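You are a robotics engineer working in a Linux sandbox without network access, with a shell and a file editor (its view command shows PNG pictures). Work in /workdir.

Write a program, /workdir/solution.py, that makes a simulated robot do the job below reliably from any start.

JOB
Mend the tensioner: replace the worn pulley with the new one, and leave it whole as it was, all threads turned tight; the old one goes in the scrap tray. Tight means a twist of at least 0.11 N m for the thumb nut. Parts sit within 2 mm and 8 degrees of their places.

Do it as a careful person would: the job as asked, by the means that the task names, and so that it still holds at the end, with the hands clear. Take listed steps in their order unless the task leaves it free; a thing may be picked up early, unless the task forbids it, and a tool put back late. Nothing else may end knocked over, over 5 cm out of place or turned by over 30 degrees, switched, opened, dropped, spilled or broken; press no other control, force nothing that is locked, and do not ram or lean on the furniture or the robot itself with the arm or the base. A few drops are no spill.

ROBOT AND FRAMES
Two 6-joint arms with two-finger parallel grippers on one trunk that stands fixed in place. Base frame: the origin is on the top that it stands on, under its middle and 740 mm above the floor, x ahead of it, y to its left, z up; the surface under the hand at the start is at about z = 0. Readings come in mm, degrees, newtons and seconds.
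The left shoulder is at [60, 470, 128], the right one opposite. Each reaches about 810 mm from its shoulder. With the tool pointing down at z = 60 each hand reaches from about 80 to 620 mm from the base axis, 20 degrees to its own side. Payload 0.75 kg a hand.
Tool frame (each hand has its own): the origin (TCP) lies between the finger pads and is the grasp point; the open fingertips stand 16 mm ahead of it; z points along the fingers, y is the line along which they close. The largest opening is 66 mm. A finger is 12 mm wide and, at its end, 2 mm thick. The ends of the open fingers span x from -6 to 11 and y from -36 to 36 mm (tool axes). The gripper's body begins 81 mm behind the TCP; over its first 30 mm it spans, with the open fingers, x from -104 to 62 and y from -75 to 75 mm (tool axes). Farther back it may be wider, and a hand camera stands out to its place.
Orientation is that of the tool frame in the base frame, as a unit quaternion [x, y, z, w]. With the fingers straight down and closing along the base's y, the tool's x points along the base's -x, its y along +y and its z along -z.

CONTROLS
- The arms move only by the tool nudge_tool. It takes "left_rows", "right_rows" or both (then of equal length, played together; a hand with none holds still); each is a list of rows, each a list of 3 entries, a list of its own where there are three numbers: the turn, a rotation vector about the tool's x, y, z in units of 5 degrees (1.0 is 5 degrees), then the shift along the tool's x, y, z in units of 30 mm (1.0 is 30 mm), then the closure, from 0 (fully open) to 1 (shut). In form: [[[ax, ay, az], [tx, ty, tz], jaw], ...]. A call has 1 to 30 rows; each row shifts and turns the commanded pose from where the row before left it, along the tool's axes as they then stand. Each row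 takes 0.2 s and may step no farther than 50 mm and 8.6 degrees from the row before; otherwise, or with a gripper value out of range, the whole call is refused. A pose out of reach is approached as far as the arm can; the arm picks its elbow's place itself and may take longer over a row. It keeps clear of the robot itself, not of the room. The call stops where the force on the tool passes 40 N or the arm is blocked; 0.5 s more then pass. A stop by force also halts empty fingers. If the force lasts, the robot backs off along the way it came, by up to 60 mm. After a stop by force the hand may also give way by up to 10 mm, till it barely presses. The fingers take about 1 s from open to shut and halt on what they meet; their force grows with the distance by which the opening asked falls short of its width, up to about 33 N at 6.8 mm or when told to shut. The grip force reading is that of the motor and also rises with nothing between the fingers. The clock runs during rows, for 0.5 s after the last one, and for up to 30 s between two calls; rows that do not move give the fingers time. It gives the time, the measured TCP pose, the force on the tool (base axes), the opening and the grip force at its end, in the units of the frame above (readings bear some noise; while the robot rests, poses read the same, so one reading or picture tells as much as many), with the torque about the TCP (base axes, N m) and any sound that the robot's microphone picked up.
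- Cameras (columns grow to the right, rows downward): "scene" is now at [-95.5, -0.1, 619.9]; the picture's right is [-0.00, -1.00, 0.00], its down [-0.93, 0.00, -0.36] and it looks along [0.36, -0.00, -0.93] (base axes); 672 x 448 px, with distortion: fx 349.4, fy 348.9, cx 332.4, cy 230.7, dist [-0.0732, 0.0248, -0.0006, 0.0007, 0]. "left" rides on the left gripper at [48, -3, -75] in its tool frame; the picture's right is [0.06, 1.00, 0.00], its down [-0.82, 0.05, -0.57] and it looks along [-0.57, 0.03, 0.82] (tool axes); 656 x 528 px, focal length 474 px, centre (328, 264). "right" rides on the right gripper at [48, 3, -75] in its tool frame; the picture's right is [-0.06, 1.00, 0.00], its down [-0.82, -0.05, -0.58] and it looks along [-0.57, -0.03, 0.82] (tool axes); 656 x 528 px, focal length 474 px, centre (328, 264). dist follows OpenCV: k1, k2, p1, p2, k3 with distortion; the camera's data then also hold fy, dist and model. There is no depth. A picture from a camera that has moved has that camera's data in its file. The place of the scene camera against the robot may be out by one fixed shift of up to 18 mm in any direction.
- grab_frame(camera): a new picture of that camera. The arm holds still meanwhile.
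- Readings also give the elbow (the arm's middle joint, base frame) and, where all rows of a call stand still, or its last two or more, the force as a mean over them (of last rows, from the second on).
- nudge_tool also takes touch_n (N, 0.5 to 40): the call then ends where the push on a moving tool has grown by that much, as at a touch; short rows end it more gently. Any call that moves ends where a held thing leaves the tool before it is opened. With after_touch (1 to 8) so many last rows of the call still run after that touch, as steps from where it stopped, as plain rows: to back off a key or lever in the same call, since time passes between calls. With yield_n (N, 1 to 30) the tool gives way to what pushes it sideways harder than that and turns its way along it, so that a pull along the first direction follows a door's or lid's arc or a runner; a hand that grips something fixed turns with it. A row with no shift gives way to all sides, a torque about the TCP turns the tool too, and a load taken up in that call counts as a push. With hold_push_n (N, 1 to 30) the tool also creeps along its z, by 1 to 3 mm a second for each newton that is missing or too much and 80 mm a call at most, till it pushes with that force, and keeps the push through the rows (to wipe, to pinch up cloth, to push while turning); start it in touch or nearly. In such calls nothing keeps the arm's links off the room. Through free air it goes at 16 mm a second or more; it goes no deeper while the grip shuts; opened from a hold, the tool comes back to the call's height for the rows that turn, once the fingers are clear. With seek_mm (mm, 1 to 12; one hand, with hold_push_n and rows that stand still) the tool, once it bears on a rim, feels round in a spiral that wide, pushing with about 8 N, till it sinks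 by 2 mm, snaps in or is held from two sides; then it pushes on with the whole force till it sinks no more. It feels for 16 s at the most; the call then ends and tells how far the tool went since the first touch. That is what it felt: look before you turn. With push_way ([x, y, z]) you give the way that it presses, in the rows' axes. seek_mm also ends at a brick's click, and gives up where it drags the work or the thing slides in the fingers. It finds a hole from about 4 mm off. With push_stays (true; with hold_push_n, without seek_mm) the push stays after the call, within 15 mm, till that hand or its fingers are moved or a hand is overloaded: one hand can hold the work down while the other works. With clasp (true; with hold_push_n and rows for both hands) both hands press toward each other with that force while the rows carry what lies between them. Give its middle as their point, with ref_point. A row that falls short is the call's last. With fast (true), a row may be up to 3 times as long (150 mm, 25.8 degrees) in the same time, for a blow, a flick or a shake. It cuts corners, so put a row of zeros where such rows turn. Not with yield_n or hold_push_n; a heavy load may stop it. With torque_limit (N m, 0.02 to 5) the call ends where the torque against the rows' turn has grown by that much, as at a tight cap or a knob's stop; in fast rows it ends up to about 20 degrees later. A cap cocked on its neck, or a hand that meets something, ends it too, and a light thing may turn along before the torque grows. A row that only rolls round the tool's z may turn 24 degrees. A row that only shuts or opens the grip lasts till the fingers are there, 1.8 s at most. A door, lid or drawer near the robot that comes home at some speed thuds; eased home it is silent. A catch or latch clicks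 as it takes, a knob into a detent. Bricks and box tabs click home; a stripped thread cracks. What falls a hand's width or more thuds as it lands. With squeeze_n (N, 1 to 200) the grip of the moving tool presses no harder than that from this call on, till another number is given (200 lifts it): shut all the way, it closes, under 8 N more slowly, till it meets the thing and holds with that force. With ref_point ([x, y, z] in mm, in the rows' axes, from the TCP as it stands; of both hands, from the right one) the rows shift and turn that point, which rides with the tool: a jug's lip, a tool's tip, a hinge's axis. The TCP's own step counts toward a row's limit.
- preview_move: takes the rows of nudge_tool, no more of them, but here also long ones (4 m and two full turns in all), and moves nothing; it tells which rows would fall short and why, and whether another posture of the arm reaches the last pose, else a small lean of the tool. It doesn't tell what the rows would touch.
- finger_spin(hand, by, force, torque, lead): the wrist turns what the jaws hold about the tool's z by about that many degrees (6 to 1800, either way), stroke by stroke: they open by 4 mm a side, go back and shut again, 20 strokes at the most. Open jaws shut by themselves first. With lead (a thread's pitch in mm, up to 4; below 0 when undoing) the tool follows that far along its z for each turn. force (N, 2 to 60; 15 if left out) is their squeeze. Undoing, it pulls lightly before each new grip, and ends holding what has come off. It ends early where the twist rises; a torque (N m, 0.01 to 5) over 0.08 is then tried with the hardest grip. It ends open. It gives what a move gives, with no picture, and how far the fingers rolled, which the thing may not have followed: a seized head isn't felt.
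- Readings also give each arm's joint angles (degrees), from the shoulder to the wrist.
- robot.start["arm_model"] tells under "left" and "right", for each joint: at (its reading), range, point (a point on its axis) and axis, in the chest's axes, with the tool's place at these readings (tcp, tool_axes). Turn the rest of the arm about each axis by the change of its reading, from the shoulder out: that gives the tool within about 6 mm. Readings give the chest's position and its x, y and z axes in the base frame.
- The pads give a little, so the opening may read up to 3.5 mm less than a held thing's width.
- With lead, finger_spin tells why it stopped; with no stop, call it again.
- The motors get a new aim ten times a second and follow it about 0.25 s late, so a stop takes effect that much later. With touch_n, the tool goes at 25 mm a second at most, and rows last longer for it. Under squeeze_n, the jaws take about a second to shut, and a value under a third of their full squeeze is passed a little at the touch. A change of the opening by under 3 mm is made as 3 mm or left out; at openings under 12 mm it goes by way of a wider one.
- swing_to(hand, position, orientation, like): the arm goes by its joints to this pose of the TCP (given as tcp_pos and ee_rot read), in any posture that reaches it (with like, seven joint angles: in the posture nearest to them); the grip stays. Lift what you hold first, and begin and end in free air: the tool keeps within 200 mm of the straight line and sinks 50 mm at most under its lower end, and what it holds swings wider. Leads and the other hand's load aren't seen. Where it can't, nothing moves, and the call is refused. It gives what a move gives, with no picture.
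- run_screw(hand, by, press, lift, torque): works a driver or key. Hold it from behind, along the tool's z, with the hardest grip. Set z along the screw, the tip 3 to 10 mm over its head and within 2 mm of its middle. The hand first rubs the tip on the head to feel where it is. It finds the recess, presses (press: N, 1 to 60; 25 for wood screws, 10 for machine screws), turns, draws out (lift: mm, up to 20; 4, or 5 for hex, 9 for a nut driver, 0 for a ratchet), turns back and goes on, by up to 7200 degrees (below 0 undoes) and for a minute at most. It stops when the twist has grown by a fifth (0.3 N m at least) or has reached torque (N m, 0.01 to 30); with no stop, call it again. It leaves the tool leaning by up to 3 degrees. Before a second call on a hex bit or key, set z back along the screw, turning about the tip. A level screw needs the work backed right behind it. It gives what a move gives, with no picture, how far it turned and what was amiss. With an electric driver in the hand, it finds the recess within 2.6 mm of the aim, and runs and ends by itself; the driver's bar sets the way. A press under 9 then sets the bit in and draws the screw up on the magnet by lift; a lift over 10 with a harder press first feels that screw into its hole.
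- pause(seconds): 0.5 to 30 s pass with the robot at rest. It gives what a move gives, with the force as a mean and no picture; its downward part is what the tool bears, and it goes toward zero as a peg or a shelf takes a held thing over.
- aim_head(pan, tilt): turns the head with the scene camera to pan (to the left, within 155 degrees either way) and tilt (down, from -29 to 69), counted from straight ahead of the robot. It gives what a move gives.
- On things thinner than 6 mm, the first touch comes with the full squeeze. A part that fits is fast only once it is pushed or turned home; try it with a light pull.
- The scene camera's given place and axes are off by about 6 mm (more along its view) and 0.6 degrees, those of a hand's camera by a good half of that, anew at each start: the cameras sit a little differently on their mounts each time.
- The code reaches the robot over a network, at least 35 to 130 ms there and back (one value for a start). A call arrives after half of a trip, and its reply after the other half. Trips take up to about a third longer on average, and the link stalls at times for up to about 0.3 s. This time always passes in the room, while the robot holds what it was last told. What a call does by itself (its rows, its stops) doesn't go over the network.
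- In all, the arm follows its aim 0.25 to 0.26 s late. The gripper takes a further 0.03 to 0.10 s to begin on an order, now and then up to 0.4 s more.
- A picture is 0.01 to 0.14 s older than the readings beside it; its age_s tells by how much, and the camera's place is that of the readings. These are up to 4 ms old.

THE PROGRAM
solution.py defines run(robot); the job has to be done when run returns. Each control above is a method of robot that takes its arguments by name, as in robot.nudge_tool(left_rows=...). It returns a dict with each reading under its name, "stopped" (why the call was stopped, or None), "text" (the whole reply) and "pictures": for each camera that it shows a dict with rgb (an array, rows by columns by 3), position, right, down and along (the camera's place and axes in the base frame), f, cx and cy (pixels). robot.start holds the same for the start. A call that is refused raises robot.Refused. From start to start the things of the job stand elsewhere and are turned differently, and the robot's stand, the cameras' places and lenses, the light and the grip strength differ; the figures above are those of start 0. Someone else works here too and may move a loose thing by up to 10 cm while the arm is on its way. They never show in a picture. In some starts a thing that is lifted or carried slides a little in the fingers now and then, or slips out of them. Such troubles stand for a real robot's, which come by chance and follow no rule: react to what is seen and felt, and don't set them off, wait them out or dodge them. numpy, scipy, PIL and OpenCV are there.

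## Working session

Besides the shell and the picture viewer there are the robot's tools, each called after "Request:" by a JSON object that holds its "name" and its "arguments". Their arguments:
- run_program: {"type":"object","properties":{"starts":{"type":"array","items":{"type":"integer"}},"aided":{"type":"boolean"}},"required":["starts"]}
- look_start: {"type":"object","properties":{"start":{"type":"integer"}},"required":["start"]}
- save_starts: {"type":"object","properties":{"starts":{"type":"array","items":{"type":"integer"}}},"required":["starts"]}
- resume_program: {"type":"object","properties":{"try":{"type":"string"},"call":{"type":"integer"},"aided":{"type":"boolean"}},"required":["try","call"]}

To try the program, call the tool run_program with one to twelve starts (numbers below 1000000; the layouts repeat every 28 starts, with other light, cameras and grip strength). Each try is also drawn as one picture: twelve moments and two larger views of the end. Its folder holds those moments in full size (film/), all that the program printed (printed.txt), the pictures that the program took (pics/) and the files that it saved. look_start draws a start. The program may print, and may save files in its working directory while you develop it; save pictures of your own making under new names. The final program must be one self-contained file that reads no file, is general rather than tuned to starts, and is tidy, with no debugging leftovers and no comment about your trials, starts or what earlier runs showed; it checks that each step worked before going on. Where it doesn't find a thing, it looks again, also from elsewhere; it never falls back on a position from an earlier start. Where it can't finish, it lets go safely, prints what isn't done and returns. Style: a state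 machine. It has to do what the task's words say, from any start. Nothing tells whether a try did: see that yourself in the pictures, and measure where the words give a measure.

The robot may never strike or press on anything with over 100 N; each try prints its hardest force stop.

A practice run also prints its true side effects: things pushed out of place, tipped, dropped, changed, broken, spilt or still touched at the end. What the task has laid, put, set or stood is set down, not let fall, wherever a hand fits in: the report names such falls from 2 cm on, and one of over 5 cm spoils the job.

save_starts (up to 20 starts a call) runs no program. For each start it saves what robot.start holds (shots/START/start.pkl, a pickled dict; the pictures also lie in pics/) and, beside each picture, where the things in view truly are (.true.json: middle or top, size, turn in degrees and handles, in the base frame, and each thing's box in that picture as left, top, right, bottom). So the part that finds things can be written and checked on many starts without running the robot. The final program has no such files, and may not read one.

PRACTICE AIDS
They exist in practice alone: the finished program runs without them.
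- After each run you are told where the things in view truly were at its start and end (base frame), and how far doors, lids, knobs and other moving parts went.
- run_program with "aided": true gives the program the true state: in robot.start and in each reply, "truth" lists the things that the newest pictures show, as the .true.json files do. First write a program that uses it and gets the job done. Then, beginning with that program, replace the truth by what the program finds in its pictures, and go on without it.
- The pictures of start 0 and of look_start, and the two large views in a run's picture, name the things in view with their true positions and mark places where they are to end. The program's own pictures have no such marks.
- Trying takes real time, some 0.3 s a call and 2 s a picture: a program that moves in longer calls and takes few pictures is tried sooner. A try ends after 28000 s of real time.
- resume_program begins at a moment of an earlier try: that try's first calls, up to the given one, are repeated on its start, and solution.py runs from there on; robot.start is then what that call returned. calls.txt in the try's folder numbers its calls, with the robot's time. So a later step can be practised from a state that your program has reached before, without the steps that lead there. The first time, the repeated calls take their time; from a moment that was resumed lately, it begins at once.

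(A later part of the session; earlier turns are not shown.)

View /tmp/b.png

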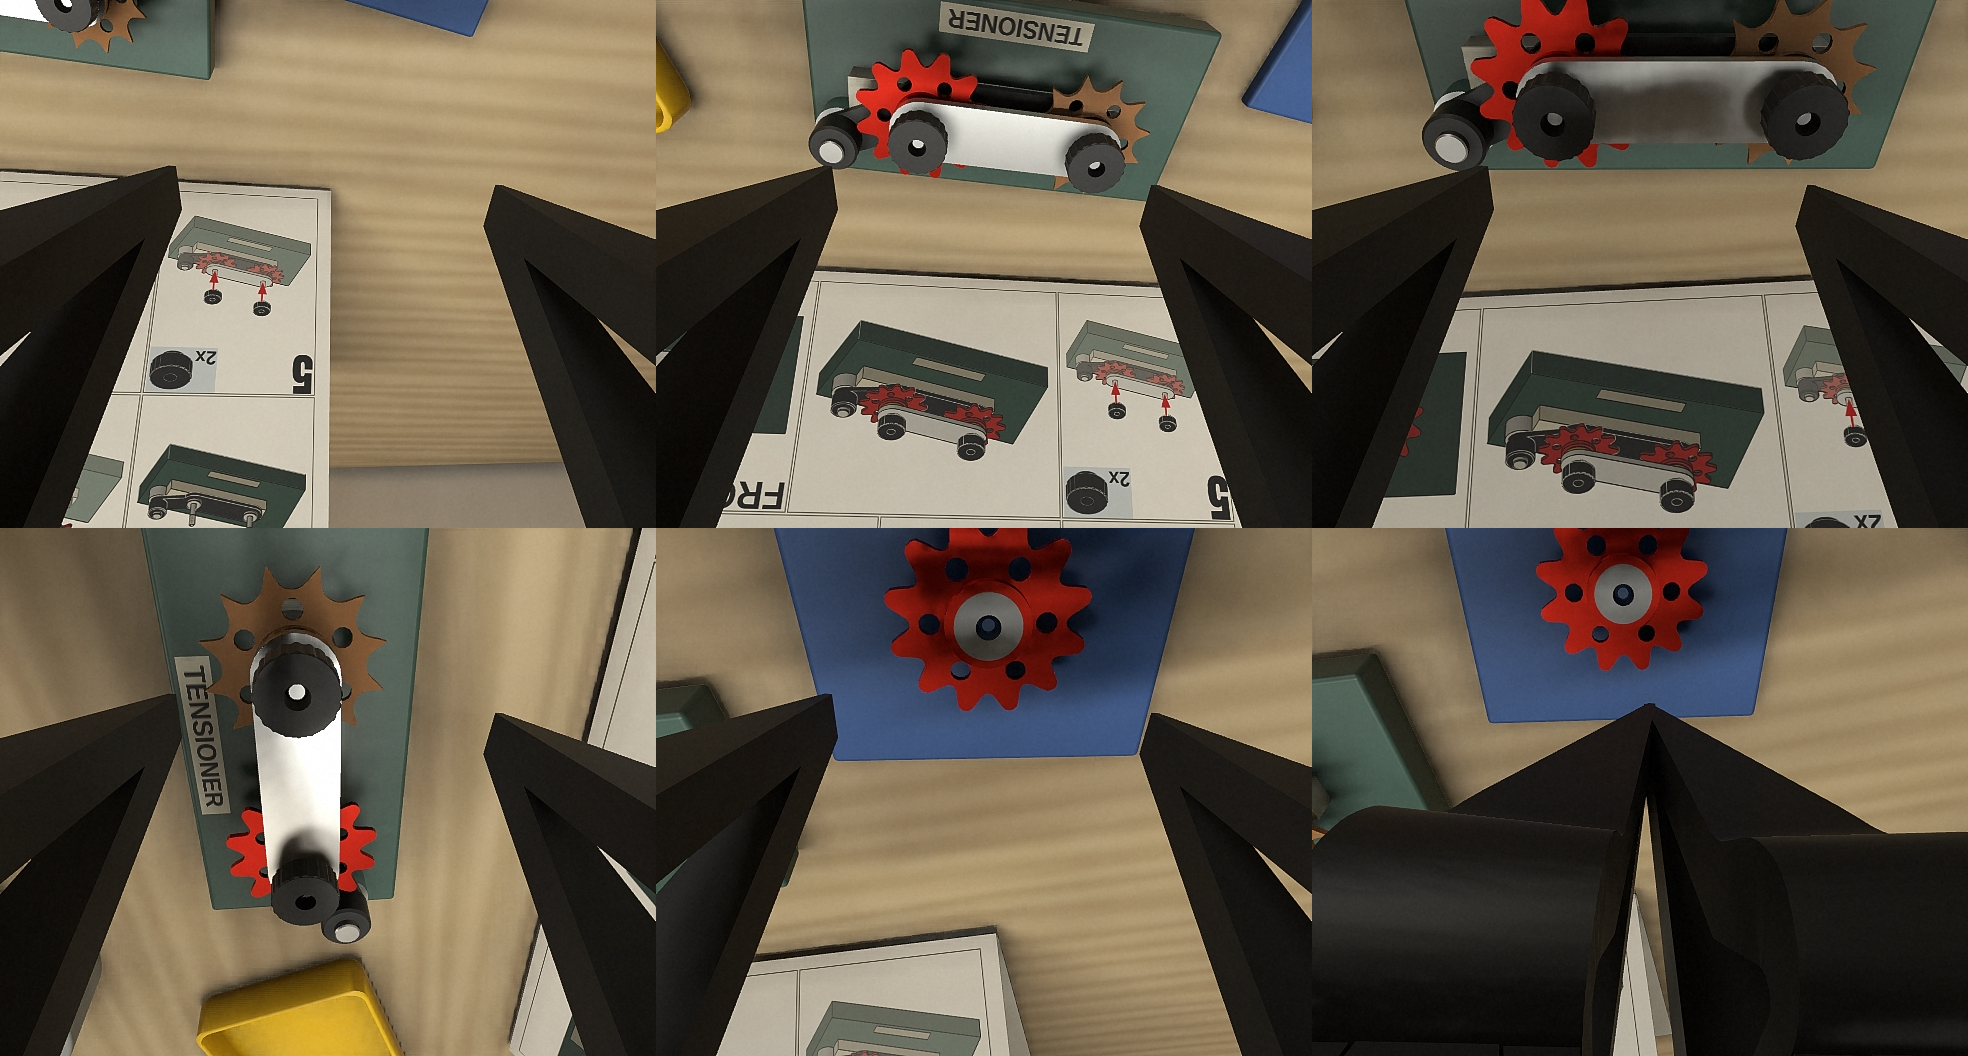

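```bash
cd /workdir; cat > /tmp/c.py <<'E'
import pickle,numpy as np
from scipy.spatial.transform import Rotation as Rot
np.set_printoptions(precision=3,suppress=True,linewidth=200)
for s in list(range(0,40,4)):
    st=pickle.load(open(f'shots/{s}/start.pkl','rb'))
    o=[]
    for c in ('left','right'):
        p=st['pictures'][c]; R=Rot.from_quat(st[c+'_ee_rot']).as_matrix()
        o+=[p['rgb'].shape[:2],p['f'],p['cx'],p['cy'],p.get('dist'),(R.T@(p['position']-st[c+'_tcp_pos'])).round(1),R.T@p['along']]
    p=st['pictures']['scene']
    print(s,*o,p['f'],p['cx'])
def fk(m,q):
    R=np.eye(3);t=np.zeros(3)
    for a,p,d in zip(m['axis'],m['point'],np.radians(np.array(q)-m['at'])):
        a=np.array(a);p=np.array(p)
        if not a.any(): continue
        Q=Rot.from_rotvec(a/np.linalg.norm(a)*d).as_matrix()
        t=t+R@(p-Q@p);R=R@Q
    return R@m['tcp']+t+[0,0,128],R@np.array(m['tool_axes']).T
st=pickle.load(open(f'shots/0/start.pkl','rb'));m=st['arm_model']['left']
L=pickle.load(open('runs/003_start0/log.pkl','rb'))
for n,k,x in L[:8]+L[-12:]:
    if n=='nudge_tool':
        p,R=fk(m,x['left_joint angles'])
        print(p-x['left_tcp_pos'],np.degrees(Rot.from_matrix(R.T@Rot.from_quat(x['left_ee_rot']).as_matrix()).as_rotvec()),x['chest position'])
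for h in ('left','right'):
  m=st['arm_model'][h]
  R=np.eye(3);t=np.zeros(3)
  for a,p,d in zip(m['axis'],m['point'],np.radians(-np.array(m['at']))):
        a=np.array(a);p=np.array(p)
        print(R@a,R@p+t)
        if not a.any(): continue
        Q=Rot.from_rotvec(a/np.linalg.norm(a)*d).as_matrix()
        t=t+R@(p-Q@p);R=R@Q
  print(fk(m,np.zeros(7)))
E
python3 /tmp/c.py; python3 -c "
import cv2,numpy as np
d='runs/003_start0/pics/'
a=cv2.imread(d+'004_left.png')[0:220,130:590];b=cv2.imread(d+'082_left.png')[0:220,100:560]
cv2.imwrite('/tmp/a.png',cv2.resize(np.vstack([a,b]),None,fx=3,fy=3,interpolation=cv2.INTER_CUBIC))"
```

```text
0 (528, 656) 473.8 328.0 264.0 None [ 48.3  -3.8 -74.5] [-0.573  0.032  0.819] (528, 656) 473.8 328.0 264.0 None [ 47.6   2.7 -73.7] [-0.574 -0.035  0.818] 349.4 332.4
4 (528, 656) 473.8 328.0 264.0 None [ 48.6  -3.9 -74.5] [-0.574  0.035  0.818] (528, 656) 473.8 328.0 264.0 None [ 47.4   3.1 -73.8] [-0.575 -0.035  0.818] 334.2 332.4
8 (528, 656) 473.8 328.0 264.0 None [ 48.3  -4.  -74.6] [-0.574  0.036  0.818] (528, 656) 473.8 328.0 264.0 None [ 47.    2.8 -74.1] [-0.573 -0.033  0.819] 372.9 332.4
12 (528, 656) 473.8 328.0 264.0 None [ 48.2  -3.8 -74.7] [-0.573  0.033  0.819] (528, 656) 473.8 328.0 264.0 None [ 47.3   2.9 -74.2] [-0.572 -0.035  0.819] 283.0 332.4
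16 (528, 656) 473.8 328.0 264.0 None [ 48.6  -3.8 -74.6] [-0.573  0.035  0.819] (528, 656) 473.8 328.0 264.0 None [ 47.4   2.9 -74.4] [-0.573 -0.034  0.819] 375.3 332.4
20 (528, 656) 473.8 328.0 264.0 None [ 48.3  -4.3 -74.4] [-0.574  0.037  0.818] (528, 656) 473.8 328.0 264.0 None [ 47.6   2.6 -74.1] [-0.574 -0.034  0.818] 357.5 332.4
24 (528, 656) 473.8 328.0 264.0 None [ 47.9  -3.5 -73.7] [-0.572  0.034  0.819] (528, 656) 473.8 328.0 264.0 None [ 47.6   2.7 -74.1] [-0.574 -0.033  0.818] 308.9 332.4
28 (528, 656) 473.8 328.0 264.0 None [ 48.3  -3.9 -74.6] [-0.574  0.034  0.818] (528, 656) 473.8 328.0 264.0 None [ 47.4   2.8 -74. ] [-0.574 -0.034  0.818] 306.6 332.4
32 (528, 656) 473.8 328.0 264.0 None [ 48.3  -3.7 -74.4] [-0.575  0.035  0.818] (528, 656) 473.8 328.0 264.0 None [ 47.4   2.6 -74. ] [-0.573 -0.034  0.819] 371.9 332.4
36 (528, 656) 473.8 328.0 264.0 None [ 48.1  -4.  -74.6] [-0.573  0.035  0.819] (528, 656) 473.8 328.0 264.0 None [ 47.6   2.9 -74.1] [-0.575 -0.034  0.818] 284.4 332.4
[-0.055 -0.268  0.312] [-0.14   0.033 -0.074] [0.1, -0.2, 128.1]
[-0.155 -0.24   0.41 ] [-0.073  0.037  0.084] [0.1, -0.2, 128.1]
[-0.294  0.058  0.31 ] [-0.121  0.007 -0.017] [0.1, -0.2, 128.1]
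[-0.294  0.058  0.31 ] [-0.121  0.007 -0.017] [0.1, -0.2, 128.1]
[0.114 0.053 0.376] [-0.12   0.007  0.097] [0.1, -0.2, 128.1]
[ 0.148 -0.121  0.476] [-0.122  0.006 -0.003] [0.1, -0.2, 128.1]
[0.115 0.14  0.033] [ 0.018 -0.058  0.034] [0.1, -0.2, 128.1]
[ 0.441 -0.05   0.31 ] [0.068 0.057 0.065] [0.1, -0.2, 128.1]
[-0.095  0.087 -0.171] [ 0.035 -0.022  0.091] [0.1, -0.2, 128.1]
[-0.018  0.046  0.022] [0.088 0.039 0.019] [0.1, -0.2, 128.1]
[ 0.14  -0.141  0.25 ] [-0.057  0.058 -0.004] [0.1, -0.2, 128.1]
[-0.019  0.094  0.045] [ 0.023 -0.001 -0.004] [0.1, -0.2, 128.1]
[ 0.  0. -1.] [ 60. 470. -48.]
[-0.  1.  0.] [ 60. 470.   0.]
[0. 0. 0.] [ 60. 470.   0.]
[-0.  1. -0.] [119.575 470.053 300.067]
[ 0.  0. -1.] [119.582 469.981 500.071]
[-0.  1.  0.] [119.632 469.993 600.018]
[ 0.  0. -1.] [119.594 469.98  704.721]
(array([119.533, 469.978, 927.724]), array([[ 1.   ,  0.001, -0.001],
       [-0.001,  1.   , -0.   ],
       [ 0.001,  0.   ,  1.   ]]))
[0. 0. 1.] [  60. -470.  -48.]
[-0.  1.  0.] [  60. -470.    0.]
[0. 0. 0.] [  60. -470.    0.]
[-0.  1. -0.] [ 119.498 -470.006  300.041]
[-0.  0.  1.] [ 119.449 -470.046  500.098]
[-0.  1.  0.] [ 119.474 -469.966  600.132]
[-0. -0.  1.] [ 119.458 -469.979  704.84 ]
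(array([ 119.464, -470.018,  927.848]), array([[ 1.   , -0.001, -0.001],
       [ 0.001,  1.   , -0.   ],
       [ 0.001,  0.   ,  1.   ]]))
```

View /tmp/a.png

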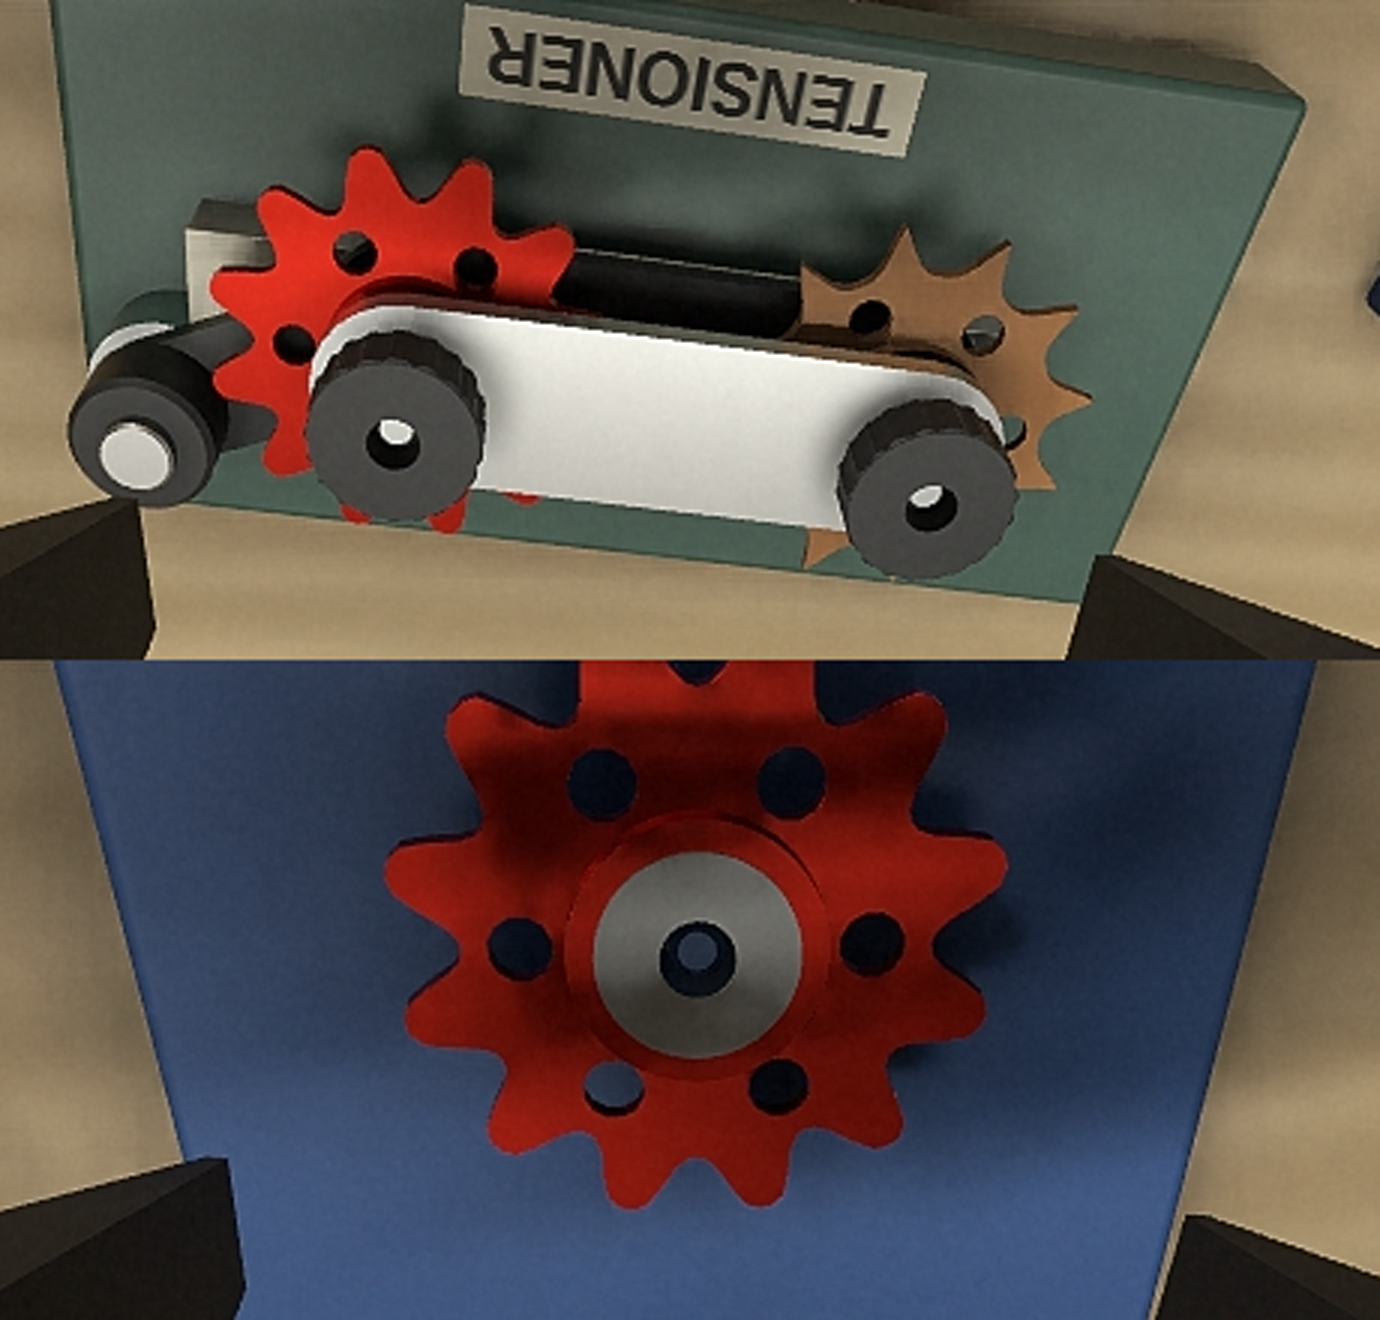

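View /workdir/runs/003_start0/film.png

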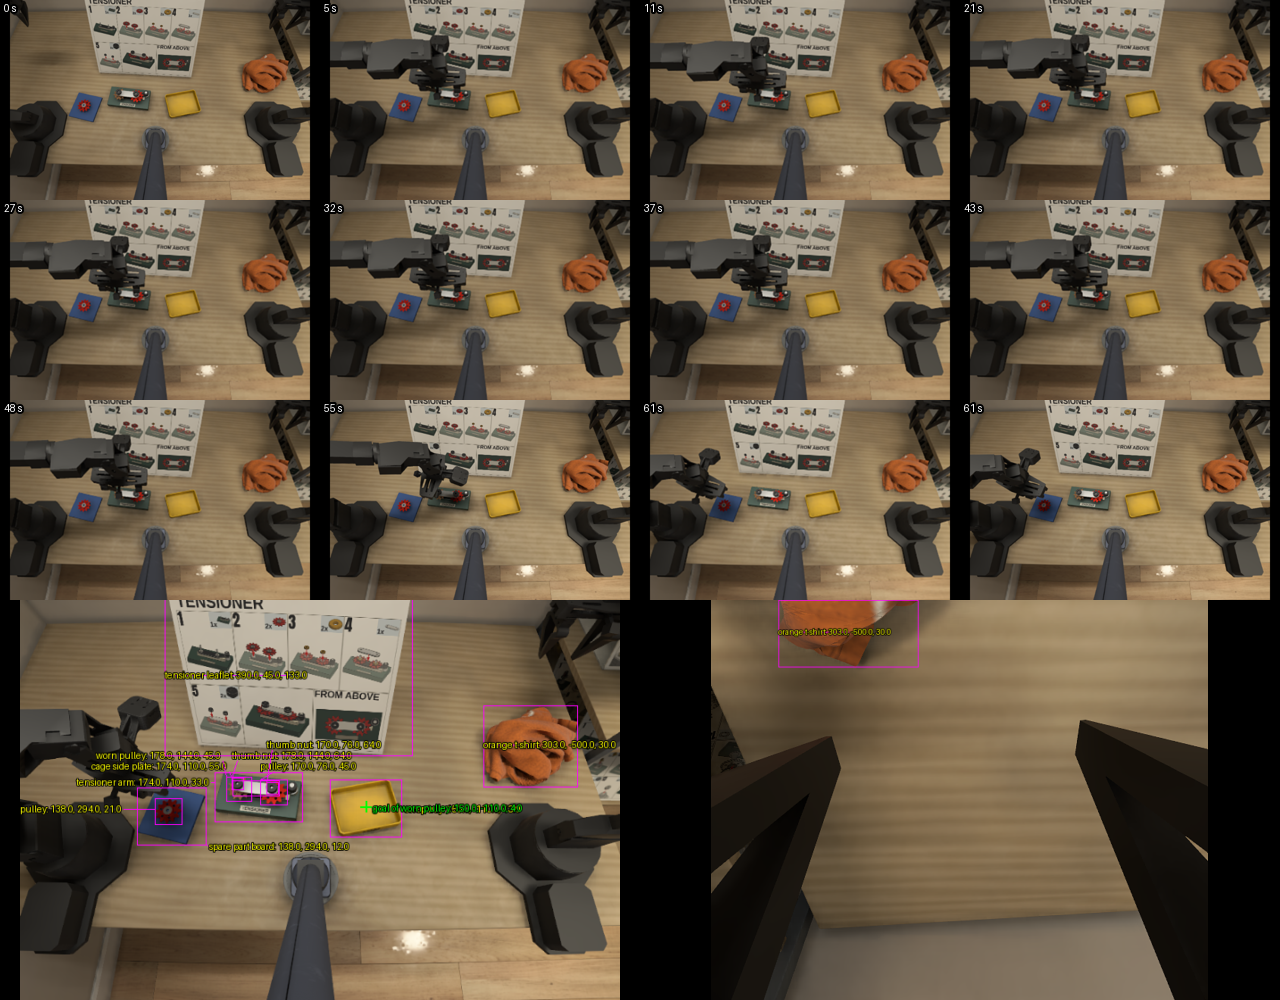

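```bash
cd /workdir; mkdir -p dev; cat > dev/base0.py <<'E'
import numpy as np, pickle, time
from scipy.spatial.transform import Rotation as Rot
np.set_printoptions(precision=2,suppress=True,linewidth=200)
LOG=[]
def TT(R=np.eye(3),p=(0,0,0)):
    T=np.eye(4);T[:3,:3]=R;T[:3,3]=p;return T
def rv2m(v): return Rot.from_rotvec(v).as_matrix()
def m2rv(R): return Rot.from_matrix(R).as_rotvec()
def down(yaw): return rv2m([0,0,np.radians(yaw)])@np.diag([-1.,1,-1])
class Arm:
    def __init__(s,robot,h):
        s.robot=robot;s.h=h;m=robot.start['arm_model'][h]
        s.idx=[0,1,3,4,5,6]
        s.ax=np.array(m['axis'])[s.idx];s.ax/=np.linalg.norm(s.ax,axis=1)[:,None]
        s.pt=np.array(m['point'])[s.idx]+[0,0,128];s.at=np.array(m['at'])[s.idx]
        s.T0=TT(Rot.from_matrix(np.array(m['tool_axes']).T).as_matrix(),np.array(m['tcp'])+[0,0,128])
        s.take(robot.start);s.cmd=s.T.copy();s.jaw=0
    def take(s,r):
        s.r=r;s.T=TT(Rot.from_quat(r[s.h+'_ee_rot']).as_matrix(),r[s.h+'_tcp_pos'])
        s.qr=np.array(r[s.h+'_joint angles'])[s.idx];s.q=s.ik(s.T,s.qr)
    def fk(s,q,jac=False):
        R=np.eye(3);t=np.zeros(3);A=[];P=[]
        for a,p,d in zip(s.ax,s.pt,np.radians(q-s.at)):
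            A.append(R@a);P.append(R@p+t)
            Q=rv2m(a*d);t=t+R@(p-Q@p);R=R@Q
        T=TT(R,t)@s.T0
        if not jac: return T
        A=np.array(A);return T,np.vstack([np.cross(A,T[:3,3]-P).T,A.T])*np.pi/180
    def ik(s,T,q=None):
        q=(s.q if q is None else q).copy()
        for i in range(40):
            F,J=s.fk(q,True);e=np.r_[T[:3,3]-F[:3,3],m2rv(T[:3,:3]@F[:3,:3].T)]
            d=np.linalg.solve(J,e);q+=d*min(1,20/max(abs(d).max(),1e-9))
            if abs(d).max()<1e-3:break
        return q
    def call(s,name,**k):
        x=getattr(s.robot,name)(**k);LOG.append((name,k,x,s.h,s.cmd.copy()))
        if 't' in x and name!='preview_move': s.take(x)
        if x.get('stopped'): print('STOP',x['stopped'])
        return x
    def rows(s,Ts,step=30,ang=8):
        out=[];A=s.cmd
        for B in Ts:
            rv=m2rv(A[:3,:3].T@B[:3,:3]);d=B[:3,3]-A[:3,3];R=A[:3,:3]
            n=int(max(1,np.ceil(np.linalg.norm(d)/step),np.ceil(np.degrees(np.linalg.norm(rv))/ang)))
            for i in range(n):
                out.append([(np.degrees(rv)/n/5).tolist(),(R.T@d/n/30).tolist(),s.jaw]);R=R@rv2m(rv/n)
            A=B
        return out
    def go(s,*Ts,step=30,ang=8,**k):
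        rows=s.rows(Ts,step,ang);s.cmd=Ts[-1].copy()
        for i in range(0,len(rows),30): x=s.call('nudge_tool',**{s.h+'_rows':rows[i:i+30]},**k)
        return x
    def pic(s,cam=None): return s.call('grab_frame',camera=cam or s.h)
E
cat > dev/e1.py <<'E'
def run(robot):
    T={t['name']:t for t in robot.start['truth']}
    c=np.array(T['tensioner arm']['centre']);rng=np.random.default_rng(0)
    a=Arm(robot,'left')
    G=TT(down(0),[c[0],c[1],130]);a.go(TT(down(0),[c[0],c[1]+50,200]),G)
    x=a.call('preview_move',left_rows=[[[0,0,0],[0,0,0],0]]);print({k:v for k,v in x.items() if k!='truth'})
    x=a.call('preview_move',left_rows=[[[0,0,0],[0,-20,0],0]]);print({k:v for k,v in x.items() if k!='truth'})
    q0=a.ik(G)
    for amp in (3,1.5):
      for sg in (1,-1,1,-1):
        a.go(a.fk(q0+sg*amp*np.array([1,-1,-1,1,1,1])),a.fk(q0+sg*amp*np.array([1,-1,-1,1,1,1])),a.fk(q0+sg*amp*np.array([1,-1,-1,1,1,1])/2),G);e1=a.q-q0
        a.go(G);print('band',amp,sg,e1,a.q-q0,a.r['left_force'],a.r['left_moment']);a.pic()
    band=np.array([.2,.5,.5,.5,.5,.5])
    for k,n,hold in ((2,8,1),(4,10,1),(3,16,1),(2,8,2)):
        for i in range(5):
            G1=G.copy();G1[:3,3]+=rng.uniform(-10,10,3);q=a.ik(G1)
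            Ts=[G1]
            for j in range(n): Ts+=[a.fk(q+band*np.array([1,1,-1,1,1,1])*k*(1-j/n)*(-1)**j)]*hold
            a.go(*Ts,G1);print('dither',k,n,hold,a.q-q,a.T[:3,3]-G1[:3,3])
        a.pic()
    for yaw in (-120,-90,-60,-30,0,30,60,90):
        for z in (110,150):
            R=down(yaw);a.go(TT(R,np.array([c[0],c[1],z])+R[:,0]*(z-75)*.55));a.go(a.cmd);a.pic()
    for tilt in (20,35):
        R=down(-90)@rv2m([0,-np.radians(tilt),0]);a.go(TT(R,[c[0],c[1]+60+tilt,100]));a.go(a.cmd);a.pic()
    b=np.array(T['spare part board']['centre'])
    a.go(TT(down(-90),[b[0],b[1],110]))
    for yaw in (-120,-60,0,60):
        for z in (60,100):
            R=down(yaw);a.go(TT(R,np.array([b[0],b[1],z])+R[:,0]*(z-30)*.55));a.go(a.cmd);a.pic()
    a.go(TT(down(0),[230,60,160]))
    for j in (0,.2,.4,.55,.7,.85,1):
        a.jaw=j;a.go(a.cmd,a.cmd,a.cmd);print(j,a.r['left_opening'],a.r['left_gripper_force']);a.pic()
    pickle.dump(LOG,open('log.pkl','wb'))
E
cat dev/base0.py dev/e1.py > solution.py
```

```text
(no output)
```

Request:
{"name": "run_program", "arguments": {"starts": [0], "aided": true}}

```text
start 0: the program ran to its end; ended at 166 s after 145 calls; force stops 0; side effects: none; picture: runs/004_start0/film.png
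truly, at the start (base frame, mm): tensioner arm middle [174.0, 110.0, 33.0], turned -97.0 degrees; pulley middle [138.0, 294.0, 21.0], turned -103.0 degrees; pulley middle [170.0, 76.0, 45.0], turned -97.0 degrees; cage side plate middle [174.0, 110.0, 55.0], turned -97.0 degrees; thumb nut middle [178.0, 144.0, 64.0], turned -97.0 degrees; thumb nut middle [170.0, 76.0, 64.0], turned -97.0 degrees; worn pulley middle [178.0, 144.0, 45.0], turned -97.0 degrees; scrap tray top [150.0, -110.0, 4.0], turned -79.0 degrees; orange t-shirt middle [303.0, -500.0, 30.0], its own corners (two of the hem, then the upper outer ends) [[226.0, -479.0, 2.0], [292.0, -529.0, 5.0], [291.0, -586.0, 1.0], [248.0, -411.0, 1.0]], the middle of its top edge [402.0, -525.0, 9.0], 18% lying open; spare part board middle [138.0, 294.0, 12.0], turned -103.0 degrees
truly, at the end (base frame, mm): tensioner arm middle [174.0, 110.0, 33.0], turned -97.0 degrees; pulley middle [138.0, 294.0, 21.0], turned -103.0 degrees; pulley middle [170.0, 76.0, 45.0], turned -97.0 degrees; cage side plate middle [174.0, 110.0, 55.0], turned -97.0 degrees; thumb nut middle [178.0, 144.0, 64.0], turned -97.0 degrees; thumb nut middle [170.0, 76.0, 64.0], turned -97.0 degrees; worn pulley middle [178.0, 144.0, 45.0], turned -97.0 degrees; scrap tray top [150.0, -110.0, 4.0], turned -79.0 degrees; tensioner leaflet middle [390.0, 45.0, 133.0], turned -93.0 degrees; orange t-shirt middle [303.0, -500.0, 30.0], its own corners (two of the hem, then the upper outer ends) [[226.0, -479.0, 2.0], [292.0, -529.0, 5.0], [291.0, -586.0, 1.0], [248.0, -411.0, 1.0]], the middle of its top edge [402.0, -525.0, 9.0], 18% lying open; scrap tray middle [150.0, -110.0, 13.0], turned -79.0 degrees; spare part board middle [138.0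, 294.0, 12.0], turned -103.0 degrees
-0.23 -0.41  0.52  0.55] [ 0.38 -0.09 -0.24 -0.56  0.52  0.55] [-0.6, -0.5, 4.6] [0.23, 0.11, 0.05]
band 3 -1 [-0.11  1.89  0.91 -0.92 -0.44 -0.04] [-0.05  1.96  0.64 -0.81 -0.2  -0.02] [0.8, -1.2, -4.6] [-0.2, -0.12, -0.06]
band 3 1 [ 0.26 -0.58  0.3  -0.34  0.18  0.59] [ 0.23 -0.51  0.28 -0.49  0.21  0.49] [0.6, -0.1, 2.4] [0.17, 0.11, 0.01]
band 3 -1 [ 0.07  2.13  0.5  -1.06 -0.18  0.41] [ 0.18  1.9   0.57 -1.1  -0.28  0.65] [1.7, -1.7, -5.1] [-0.15, -0.12, -0.06]
band 1.5 1 [ 0.44  0.21  0.31 -0.52 -0.07  0.83] [ 0.44  0.19  0.33 -0.64 -0.11  0.86] [-1.1, 0.8, 0.2] [-0.18, -0.02, 0.05]
band 1.5 -1 [-0.02  1.04  0.98 -1.04 -0.4   0.54] [ 0.01  1.04  0.97 -1.04 -0.4   0.57] [-0.1, 1.7, -4.1] [-0.21, -0.1, -0.05]
band 1.5 1 [ 0.51  0.45  0.32 -0.59 -0.1   1.03] [ 0.47  0.45  0.34 -0.59 -0.12  1.  ] [0.6, -3.4, 2.4] [0.16, 0.11, 0.08]
band 1.5 -1 [ 0.12  1.25  0.71 -0.84 -0.17  0.5 ] [ 0.15  1.24  0.67 -0.84 -0.11  0.53] [-0.7, 1.9, -4.7] [-0.22, -0.12, -0.06]
dither 2 8 1 [ 0.16  0.21  0.11 -0.8   0.16  0.41] [ 1.16  1.6  -1.92]
dither 2 8 1 [ 0.26  1.67  0.02 -0.65  0.04  0.56] [  0.47   0.23 -10.86]
dither 2 8 1 [ 0.24  0.41  0.18 -0.79  0.25  0.48] [ 0.47  2.01 -3.57]
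dither 2 8 1 [ 0.19  0.36  0.25 -0.77  0.11  0.56] [ 0.7   2.08 -3.55]
dither 2 8 1 [ 0.13  0.4   0.28 -0.78  0.16  0.35] [ 1.05  2.33 -4.09]
dither 4 10 1 [ 0.12  1.05  0.23 -0.72  0.19  0.12] [ 0.99  2.24 -7.83]
dither 4 10 1 [ 0.08  0.8   0.25 -0.62  0.09  0.29] [ 0.91  2.15 -6.47]
dither 4 10 1 [ 0.14  1.24  0.25 -0.85  0.06  0.52] [ 1.41  1.99 -9.24]
dither 4 10 1 [ 0.21  0.77  0.31 -0.81  0.23  0.43] [ 0.59  2.53 -6.64]
dither 4 10 1 [ 0.11  1.05  0.21 -0.74  0.08  0.11] [ 1.18  1.79 -7.91]
dither 3 16 1 [ 0.21  0.58  0.26 -0.79  0.01  0.36] [ 0.73  1.72 -5.1 ]
dither 3 16 1 [ 0.21  1.2   0.48 -0.83 -0.    0.48] [  0.47   2.89 -10.2 ]
dither 3 16 1 [ 0.1   1.36  0.04 -0.66  0.2   0.29] [ 1.28  1.21 -8.98]
dither 3 16 1 [ 0.11  0.77 -0.06 -0.77  0.5   0.35] [ 1.34  1.97 -4.74]
dither 3 16 1 [ 0.18  0.46  0.26 -0.75  0.02  0.52] [ 0.81  1.74 -4.33]
dither 2 8 2 [ 0.08  0.49  0.25 -0.75  0.36  0.41] [ 1.09  2.96 -4.46]
dither 2 8 2 [ 0.19  0.97  0.13 -0.78  0.23  0.54] [ 0.92  1.75 -6.84]
dither 2 8 2 [ 0.14  0.68 -0.06 -0.7   0.37  0.49] [ 1.01  1.47 -4.07]
dither 2 8 2 [ 0.12  0.7   0.17 -0.69  0.13  0.33] [ 1.08  1.69 -5.51]
dither 2 8 2 [ 0.08  0.87  0.06 -0.64  0.19  0.4 ] [ 1.17  1.59 -6.14]
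0 66.1 0.1
0.2 52.8 0.0
0.4 39.9 0.0
0.55 30.1 0.1
0.7 19.9 0.2
0.85 10.1 0.1
1 0.0 25.9
```

```bash
cd /workdir; d=$(ls -d runs/* | tail -1); echo $d; head -c 2500 $d/printed.txt
```

```text
runs/004_start0
{'stopped': None, 'text': 'every row is in reach', 'every row is in reach': '', 'pictures': {}}
{'stopped': None, 'text': 'left hand would fall short: row 1 (row 1: the arm is stretched; short by 402.0 mm and 0.0 degrees; no clear posture reaches the last pose from here)', 'left hand would fall short': 'row 1 (row 1: the arm is stretched; short by 402.0 mm and 0.0 degrees; no clear posture reaches the last pose from here)', 'pictures': {}}
band 3 1 [ 0.43 -0.18 -0.23 -0.41  0.52  0.55] [ 0.38 -0.09 -0.24 -0.56  0.52  0.55] [-0.6, -0.5, 4.6] [0.23, 0.11, 0.05]
band 3 -1 [-0.11  1.89  0.91 -0.92 -0.44 -0.04] [-0.05  1.96  0.64 -0.81 -0.2  -0.02] [0.8, -1.2, -4.6] [-0.2, -0.12, -0.06]
band 3 1 [ 0.26 -0.58  0.3  -0.34  0.18  0.59] [ 0.23 -0.51  0.28 -0.49  0.21  0.49] [0.6, -0.1, 2.4] [0.17, 0.11, 0.01]
band 3 -1 [ 0.07  2.13  0.5  -1.06 -0.18  0.41] [ 0.18  1.9   0.57 -1.1  -0.28  0.65] [1.7, -1.7, -5.1] [-0.15, -0.12, -0.06]
band 1.5 1 [ 0.44  0.21  0.31 -0.52 -0.07  0.83] [ 0.44  0.19  0.33 -0.64 -0.11  0.86] [-1.1, 0.8, 0.2] [-0.18, -0.02, 0.05]
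band 1.5 -1 [-0.02  1.04  0.98 -1.04 -0.4   0.54] [ 0.01  1.04  0.97 -1.04 -0.4   0.57] [-0.1, 1.7, -4.1] [-0.21, -0.1, -0.05]
band 1.5 1 [ 0.51  0.45  0.32 -0.59 -0.1   1.03] [ 0.47  0.45  0.34 -0.59 -0.12  1.  ] [0.6, -3.4, 2.4] [0.16, 0.11, 0.08]
band 1.5 -1 [ 0.12  1.25  0.71 -0.84 -0.17  0.5 ] [ 0.15  1.24  0.67 -0.84 -0.11  0.53] [-0.7, 1.9, -4.7] [-0.22, -0.12, -0.06]
dither 2 8 1 [ 0.16  0.21  0.11 -0.8   0.16  0.41] [ 1.16  1.6  -1.92]
dither 2 8 1 [ 0.26  1.67  0.02 -0.65  0.04  0.56] [  0.47   0.23 -10.86]
dither 2 8 1 [ 0.24  0.41  0.18 -0.79  0.25  0.48] [ 0.47  2.01 -3.57]
dither 2 8 1 [ 0.19  0.36  0.25 -0.77  0.11  0.56] [ 0.7   2.08 -3.55]
dither 2 8 1 [ 0.13  0.4   0.28 -0.78  0.16  0.35] [ 1.05  2.33 -4.09]
dither 4 10 1 [ 0.12  1.05  0.23 -0.72  0.19  0.12] [ 0.99  2.24 -7.83]
dither 4 10 1 [ 0.08  0.8   0.25 -0.62  0.09  0.29] [ 0.91  2.15 -6.47]
dither 4 10 1 [ 0.14  1.24  0.25 -0.85  0.06  0.52] [ 1.41  1.99 -9.24]
dither 4 10 1 [ 0.21  0.77  0.31 -0.81  0.23  0.43] [ 0.59  2.53 -6.64]
dither 4 10 1 [ 0.11  1.05  0.21 -0.74  0.08  0.11] [ 1.18  1.79 -7.91]
dither 3 16 1 [ 0.21  0.58  0.26 -0.79  0.01  0.36] [ 0.73  1.72 -5.1 ]
dither 3 16 1 [ 0.21  1.2   0.48 -0.83 -0.    0.48] [  0.47   2.89 -10.2 ]
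dither 3 16 1 [ 0.1   1.36  0.04 -0.66  0.2   0.29] [ 1.28  1.21 -8.98]
dither 3 16 1 [ 0.11  0.77 -0.06 -0.77  0.5   0.35] [ 1.34  1.97 -4.74]
dither 3 16 1 [ 0.18  0.46  0.26 -0.75  0.02  0.52
```

```bash
cd /workdir; cat > dev/e2.py <<'E'
def run(robot):
    T={t['name']:t for t in robot.start['truth']}
    c=np.array(T['tensioner arm']['centre']);rng=np.random.default_rng(0)
    a=Arm(robot,'left');a.cmd[:3,:3]=down(0)
    G=TT(down(0),[c[0]-20,c[1],120]);a.go(TT(down(0),[c[0]+50,c[1]+50,200]),G)
    q0=a.ik(G);band=np.array([.2,1.1,.35,.25,.3,.25]);sg=np.array([1,1,1,1,1,1])
    q=q0.copy()
    for d,n in ((1,24),(-1,30),(1,30)):
        for i in range(n):
            q=q+d*band*.15;a.go(a.fk(q));print('step',d,q-q0,a.q-q0)
            if i%3==2:a.pic()
    for amp,n in ((3,4),(3,8),(4,16)):
      for s in (1,-1):
        for i in range(5):
            qq=q0+rng.uniform(-.3,.3,6)
            Ts=[a.fk(qq-s*band*amp)]*2+[a.fk(qq-s*band*(amp-1.7)*(1-j/n)) for j in range(n+1)]
            a.go(*Ts);e=a.q-qq;a.go(a.cmd);print('ret',amp,n,s,e,a.q-qq)
        a.pic()
    pickle.dump(LOG,open('log.pkl','wb'))
E
cat dev/base0.py dev/e2.py > solution.py
```

```text
(no output)
```

Request:
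{"name": "run_program", "arguments": {"starts": [3], "aided": true}}

```text
start 3: the program ran to its end; ended at 188 s after 179 calls; force stops 0; side effects: none; picture: runs/005_start3/film.png
truly, at the start (base frame, mm): tensioner arm middle [184.0, 30.0, 33.0], turned -69.0 degrees; pulley middle [74.0, 211.0, 21.0], turned -97.0 degrees; pulley middle [196.0, -1.0, 45.0], turned -69.0 degrees; cage side plate middle [184.0, 30.0, 55.0], turned -69.0 degrees; thumb nut middle [172.0, 62.0, 64.0], turned -69.0 degrees; thumb nut middle [196.0, -1.0, 64.0], turned -69.0 degrees; worn pulley middle [172.0, 62.0, 45.0], turned -69.0 degrees; scrap tray top [145.0, -211.0, 4.0], turned -120.0 degrees; tensioner leaflet middle [397.0, 36.0, 133.0], turned -86.0 degrees; scrap tray middle [145.0, -211.0, 13.0], turned -120.0 degrees; spare part board middle [74.0, 211.0, 12.0], turned -97.0 degrees
truly, at the end (base frame, mm): tensioner arm middle [184.0, 30.0, 33.0], turned -69.0 degrees; pulley middle [74.0, 211.0, 21.0], turned -97.0 degrees; pulley middle [196.0, -1.0, 45.0], turned -69.0 degrees; cage side plate middle [184.0, 30.0, 55.0], turned -69.0 degrees; thumb nut middle [172.0, 62.0, 64.0], turned -69.0 degrees; thumb nut middle [196.0, -1.0, 64.0], turned -69.0 degrees; worn pulley middle [172.0, 62.0, 45.0], turned -69.0 degrees; scrap tray top [145.0, -211.0, 4.0], turned -120.0 degrees; spare part board middle [74.0, 211.0, 12.0], turned -97.0 degrees; tensioner leaflet middle [397.0, 36.0, 133.0], turned -86.0 degrees; scrap tray middle [145.0, -211.0, 13.0], turned -120.0 degrees
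.05 -0.75 -0.54  0.62 -0.23] [-0.06  0.01 -0.81 -0.57  0.72 -0.2 ]
ret 3 4 1 [-0.09 -0.32 -0.72 -0.32  0.61  0.1 ] [-0.11 -0.27 -0.6  -0.24  0.58  0.06]
ret 3 4 1 [-0.06 -0.15 -0.7  -0.58  0.42  0.13] [-0.1   0.06 -0.86 -0.49  0.51  0.08]
ret 3 4 1 [-0.12 -0.13 -0.68 -0.52  0.41  0.03] [-0.1  -0.09 -0.73 -0.54  0.54  0.05]
ret 3 4 -1 [ 0.05  2.28 -0.68 -0.03  1.27  0.37] [ 0.05  2.28 -0.69 -0.03  1.29  0.37]
ret 3 4 -1 [ 0.26  2.26 -0.64 -0.23  1.18  0.32] [ 0.24  2.18 -0.55 -0.2   1.07  0.29]
ret 3 4 -1 [ 0.04  2.18 -0.55 -0.03  0.86 -0.14] [ 0.09  1.99 -0.62 -0.18  0.73 -0.06]
ret 3 4 -1 [ 0.23  2.11 -0.35 -0.23  0.73  0.23] [ 0.23  2.11 -0.35 -0.23  0.73  0.23]
ret 3 4 -1 [ 0.2   2.24 -0.4  -0.37  0.87  0.42] [ 0.15  2.1  -0.41 -0.35  0.92  0.36]
ret 3 8 1 [-0.14 -0.18 -0.73 -0.29  0.46 -0.25] [-0.13 -0.1  -0.81 -0.31  0.57 -0.23]
ret 3 8 1 [-0.05 -0.22 -0.79 -0.39  0.84 -0.  ] [-0.03 -0.1  -0.75 -0.42  0.78  0.01]
ret 3 8 1 [-0.13 -0.25 -0.81 -0.35  0.85  0.08] [-0.13 -0.25 -0.81 -0.35  0.85  0.08]
ret 3 8 1 [-0.04 -0.14 -0.35 -0.45  0.71  0.04] [-0.04 -0.14 -0.35 -0.45  0.71  0.04]
ret 3 8 1 [ 0.02 -0.26 -0.62 -0.43  0.57  0.21] [ 0.   -0.06 -0.67 -0.37  0.66  0.3 ]
ret 3 8 -1 [ 0.29  1.88 -0.12 -0.45  1.08  0.56] [ 0.17  1.82 -0.06 -0.43  0.97  0.55]
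ret 3 8 -1 [ 0.02  1.99 -0.29 -0.27  1.07  0.1 ] [ 0.02  1.99 -0.29 -0.27  1.07  0.1 ]
ret 3 8 -1 [ 0.12  2.08 -0.3  -0.34  1.01  0.23] [ 0.03  2.05 -0.34 -0.2   0.99  0.22]
ret 3 8 -1 [-0.05  1.97 -0.22 -0.12  1.    0.18] [-0.05  1.97 -0.22 -0.12  1.    0.18]
ret 3 8 -1 [-0.01  1.96 -0.16 -0.18  1.04  0.17] [-0.01  1.96 -0.16 -0.18  1.04  0.17]
ret 4 16 1 [-0.08 -0.13 -0.6  -0.46  0.89 -0.04] [-0.08 -0.15 -0.58 -0.35  0.91  0.05]
ret 4 16 1 [-0.26 -0.13 -0.89 -0.16  1.05 -0.35] [-0.25 -0.08 -0.9  -0.19  1.13 -0.32]
ret 4 16 1 [-0.16 -0.03 -0.97 -0.49  1.13 -0.51] [-0.15 -0.04 -0.97 -0.49  1.13 -0.5 ]
ret 4 16 1 [-0.05  0.15 -1.14 -0.59  1.06 -0.13] [-0.08  0.2  -1.12 -0.51  1.12 -0.19]
ret 4 16 1 [-0.2  -0.16 -1.14 -0.51  1.18 -0.27] [-0.19 -0.07 -1.22 -0.54  1.28 -0.25]
ret 4 16 -1 [ 0.15  2.21 -1.07 -0.4   1.61  0.26] [ 0.15  2.21 -1.07 -0.4   1.61  0.26]
ret 4 16 -1 [ 0.14  2.19 -0.9  -0.37  1.46  0.25] [ 0.12  2.14 -0.83 -0.35  1.34  0.12]
ret 4 16 -1 [ 0.08  2.15 -0.99 -0.3   1.26 -0.16] [ 0.07  2.05 -0.94 -0.28  1.19 -0.18]
ret 4 16 -1 [ 0.12  2.38 -1.01 -0.35  1.52 -0.13] [ 0.12  2.38 -1.01 -0.35  1.52 -0.13]
ret 4 16 -1 [ 0.26  1.94 -0.85 -0.42  1.04  0.14] [ 0.26  1.94 -0.85 -0.42  1.04  0.14]
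```

```bash
cd /workdir; d=$(ls -d runs/* | tail -1); echo $d; grep ret $d/printed.txt | head -10; python3 - <<E
import numpy as np,re,cv2
A=np.array([[float(x) for x in re.findall(r'-?\d+\.?\d*',l)] for l in open('$d/printed.txt') if l.startswith('step')])
im=np.full((600,1350,3),255,np.uint8)
for j in range(6):
    x0=(j%3)*450;y0=(j//3)*300
    v=A[:,[1+j,7+j]];lo,hi=v.min(),v.max()
    for k,c in ((0,(255,0,0)),(1,(0,0,255))):
        for i in range(len(A)): cv2.circle(im,(x0+10+i*5,int(y0+280-(v[i,k]-lo)/(hi-lo)*250)),2,c,-1)
    cv2.putText(im,f'j{j} {lo:.2f}..{hi:.2f}',(x0+10,y0+20),0,.6,(0,0,0))
cv2.imwrite('/tmp/a.png',im)
E
```

```text
runs/005_start3
ret 3 4 1 [-0.27 -0.04 -1.13 -0.31  0.9  -0.31] [-0.25  0.06 -1.06 -0.34  0.85 -0.29]
ret 3 4 1 [-0.08 -0.05 -0.75 -0.54  0.62 -0.23] [-0.06  0.01 -0.81 -0.57  0.72 -0.2 ]
ret 3 4 1 [-0.09 -0.32 -0.72 -0.32  0.61  0.1 ] [-0.11 -0.27 -0.6  -0.24  0.58  0.06]
ret 3 4 1 [-0.06 -0.15 -0.7  -0.58  0.42  0.13] [-0.1   0.06 -0.86 -0.49  0.51  0.08]
ret 3 4 1 [-0.12 -0.13 -0.68 -0.52  0.41  0.03] [-0.1  -0.09 -0.73 -0.54  0.54  0.05]
ret 3 4 -1 [ 0.05  2.28 -0.68 -0.03  1.27  0.37] [ 0.05  2.28 -0.69 -0.03  1.29  0.37]
ret 3 4 -1 [ 0.26  2.26 -0.64 -0.23  1.18  0.32] [ 0.24  2.18 -0.55 -0.2   1.07  0.29]
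ret 3 4 -1 [ 0.04  2.18 -0.55 -0.03  0.86 -0.14] [ 0.09  1.99 -0.62 -0.18  0.73 -0.06]
ret 3 4 -1 [ 0.23  2.11 -0.35 -0.23  0.73  0.23] [ 0.23  2.11 -0.35 -0.23  0.73  0.23]
ret 3 4 -1 [ 0.2   2.24 -0.4  -0.37  0.87  0.42] [ 0.15  2.1  -0.41 -0.35  0.92  0.36]
```

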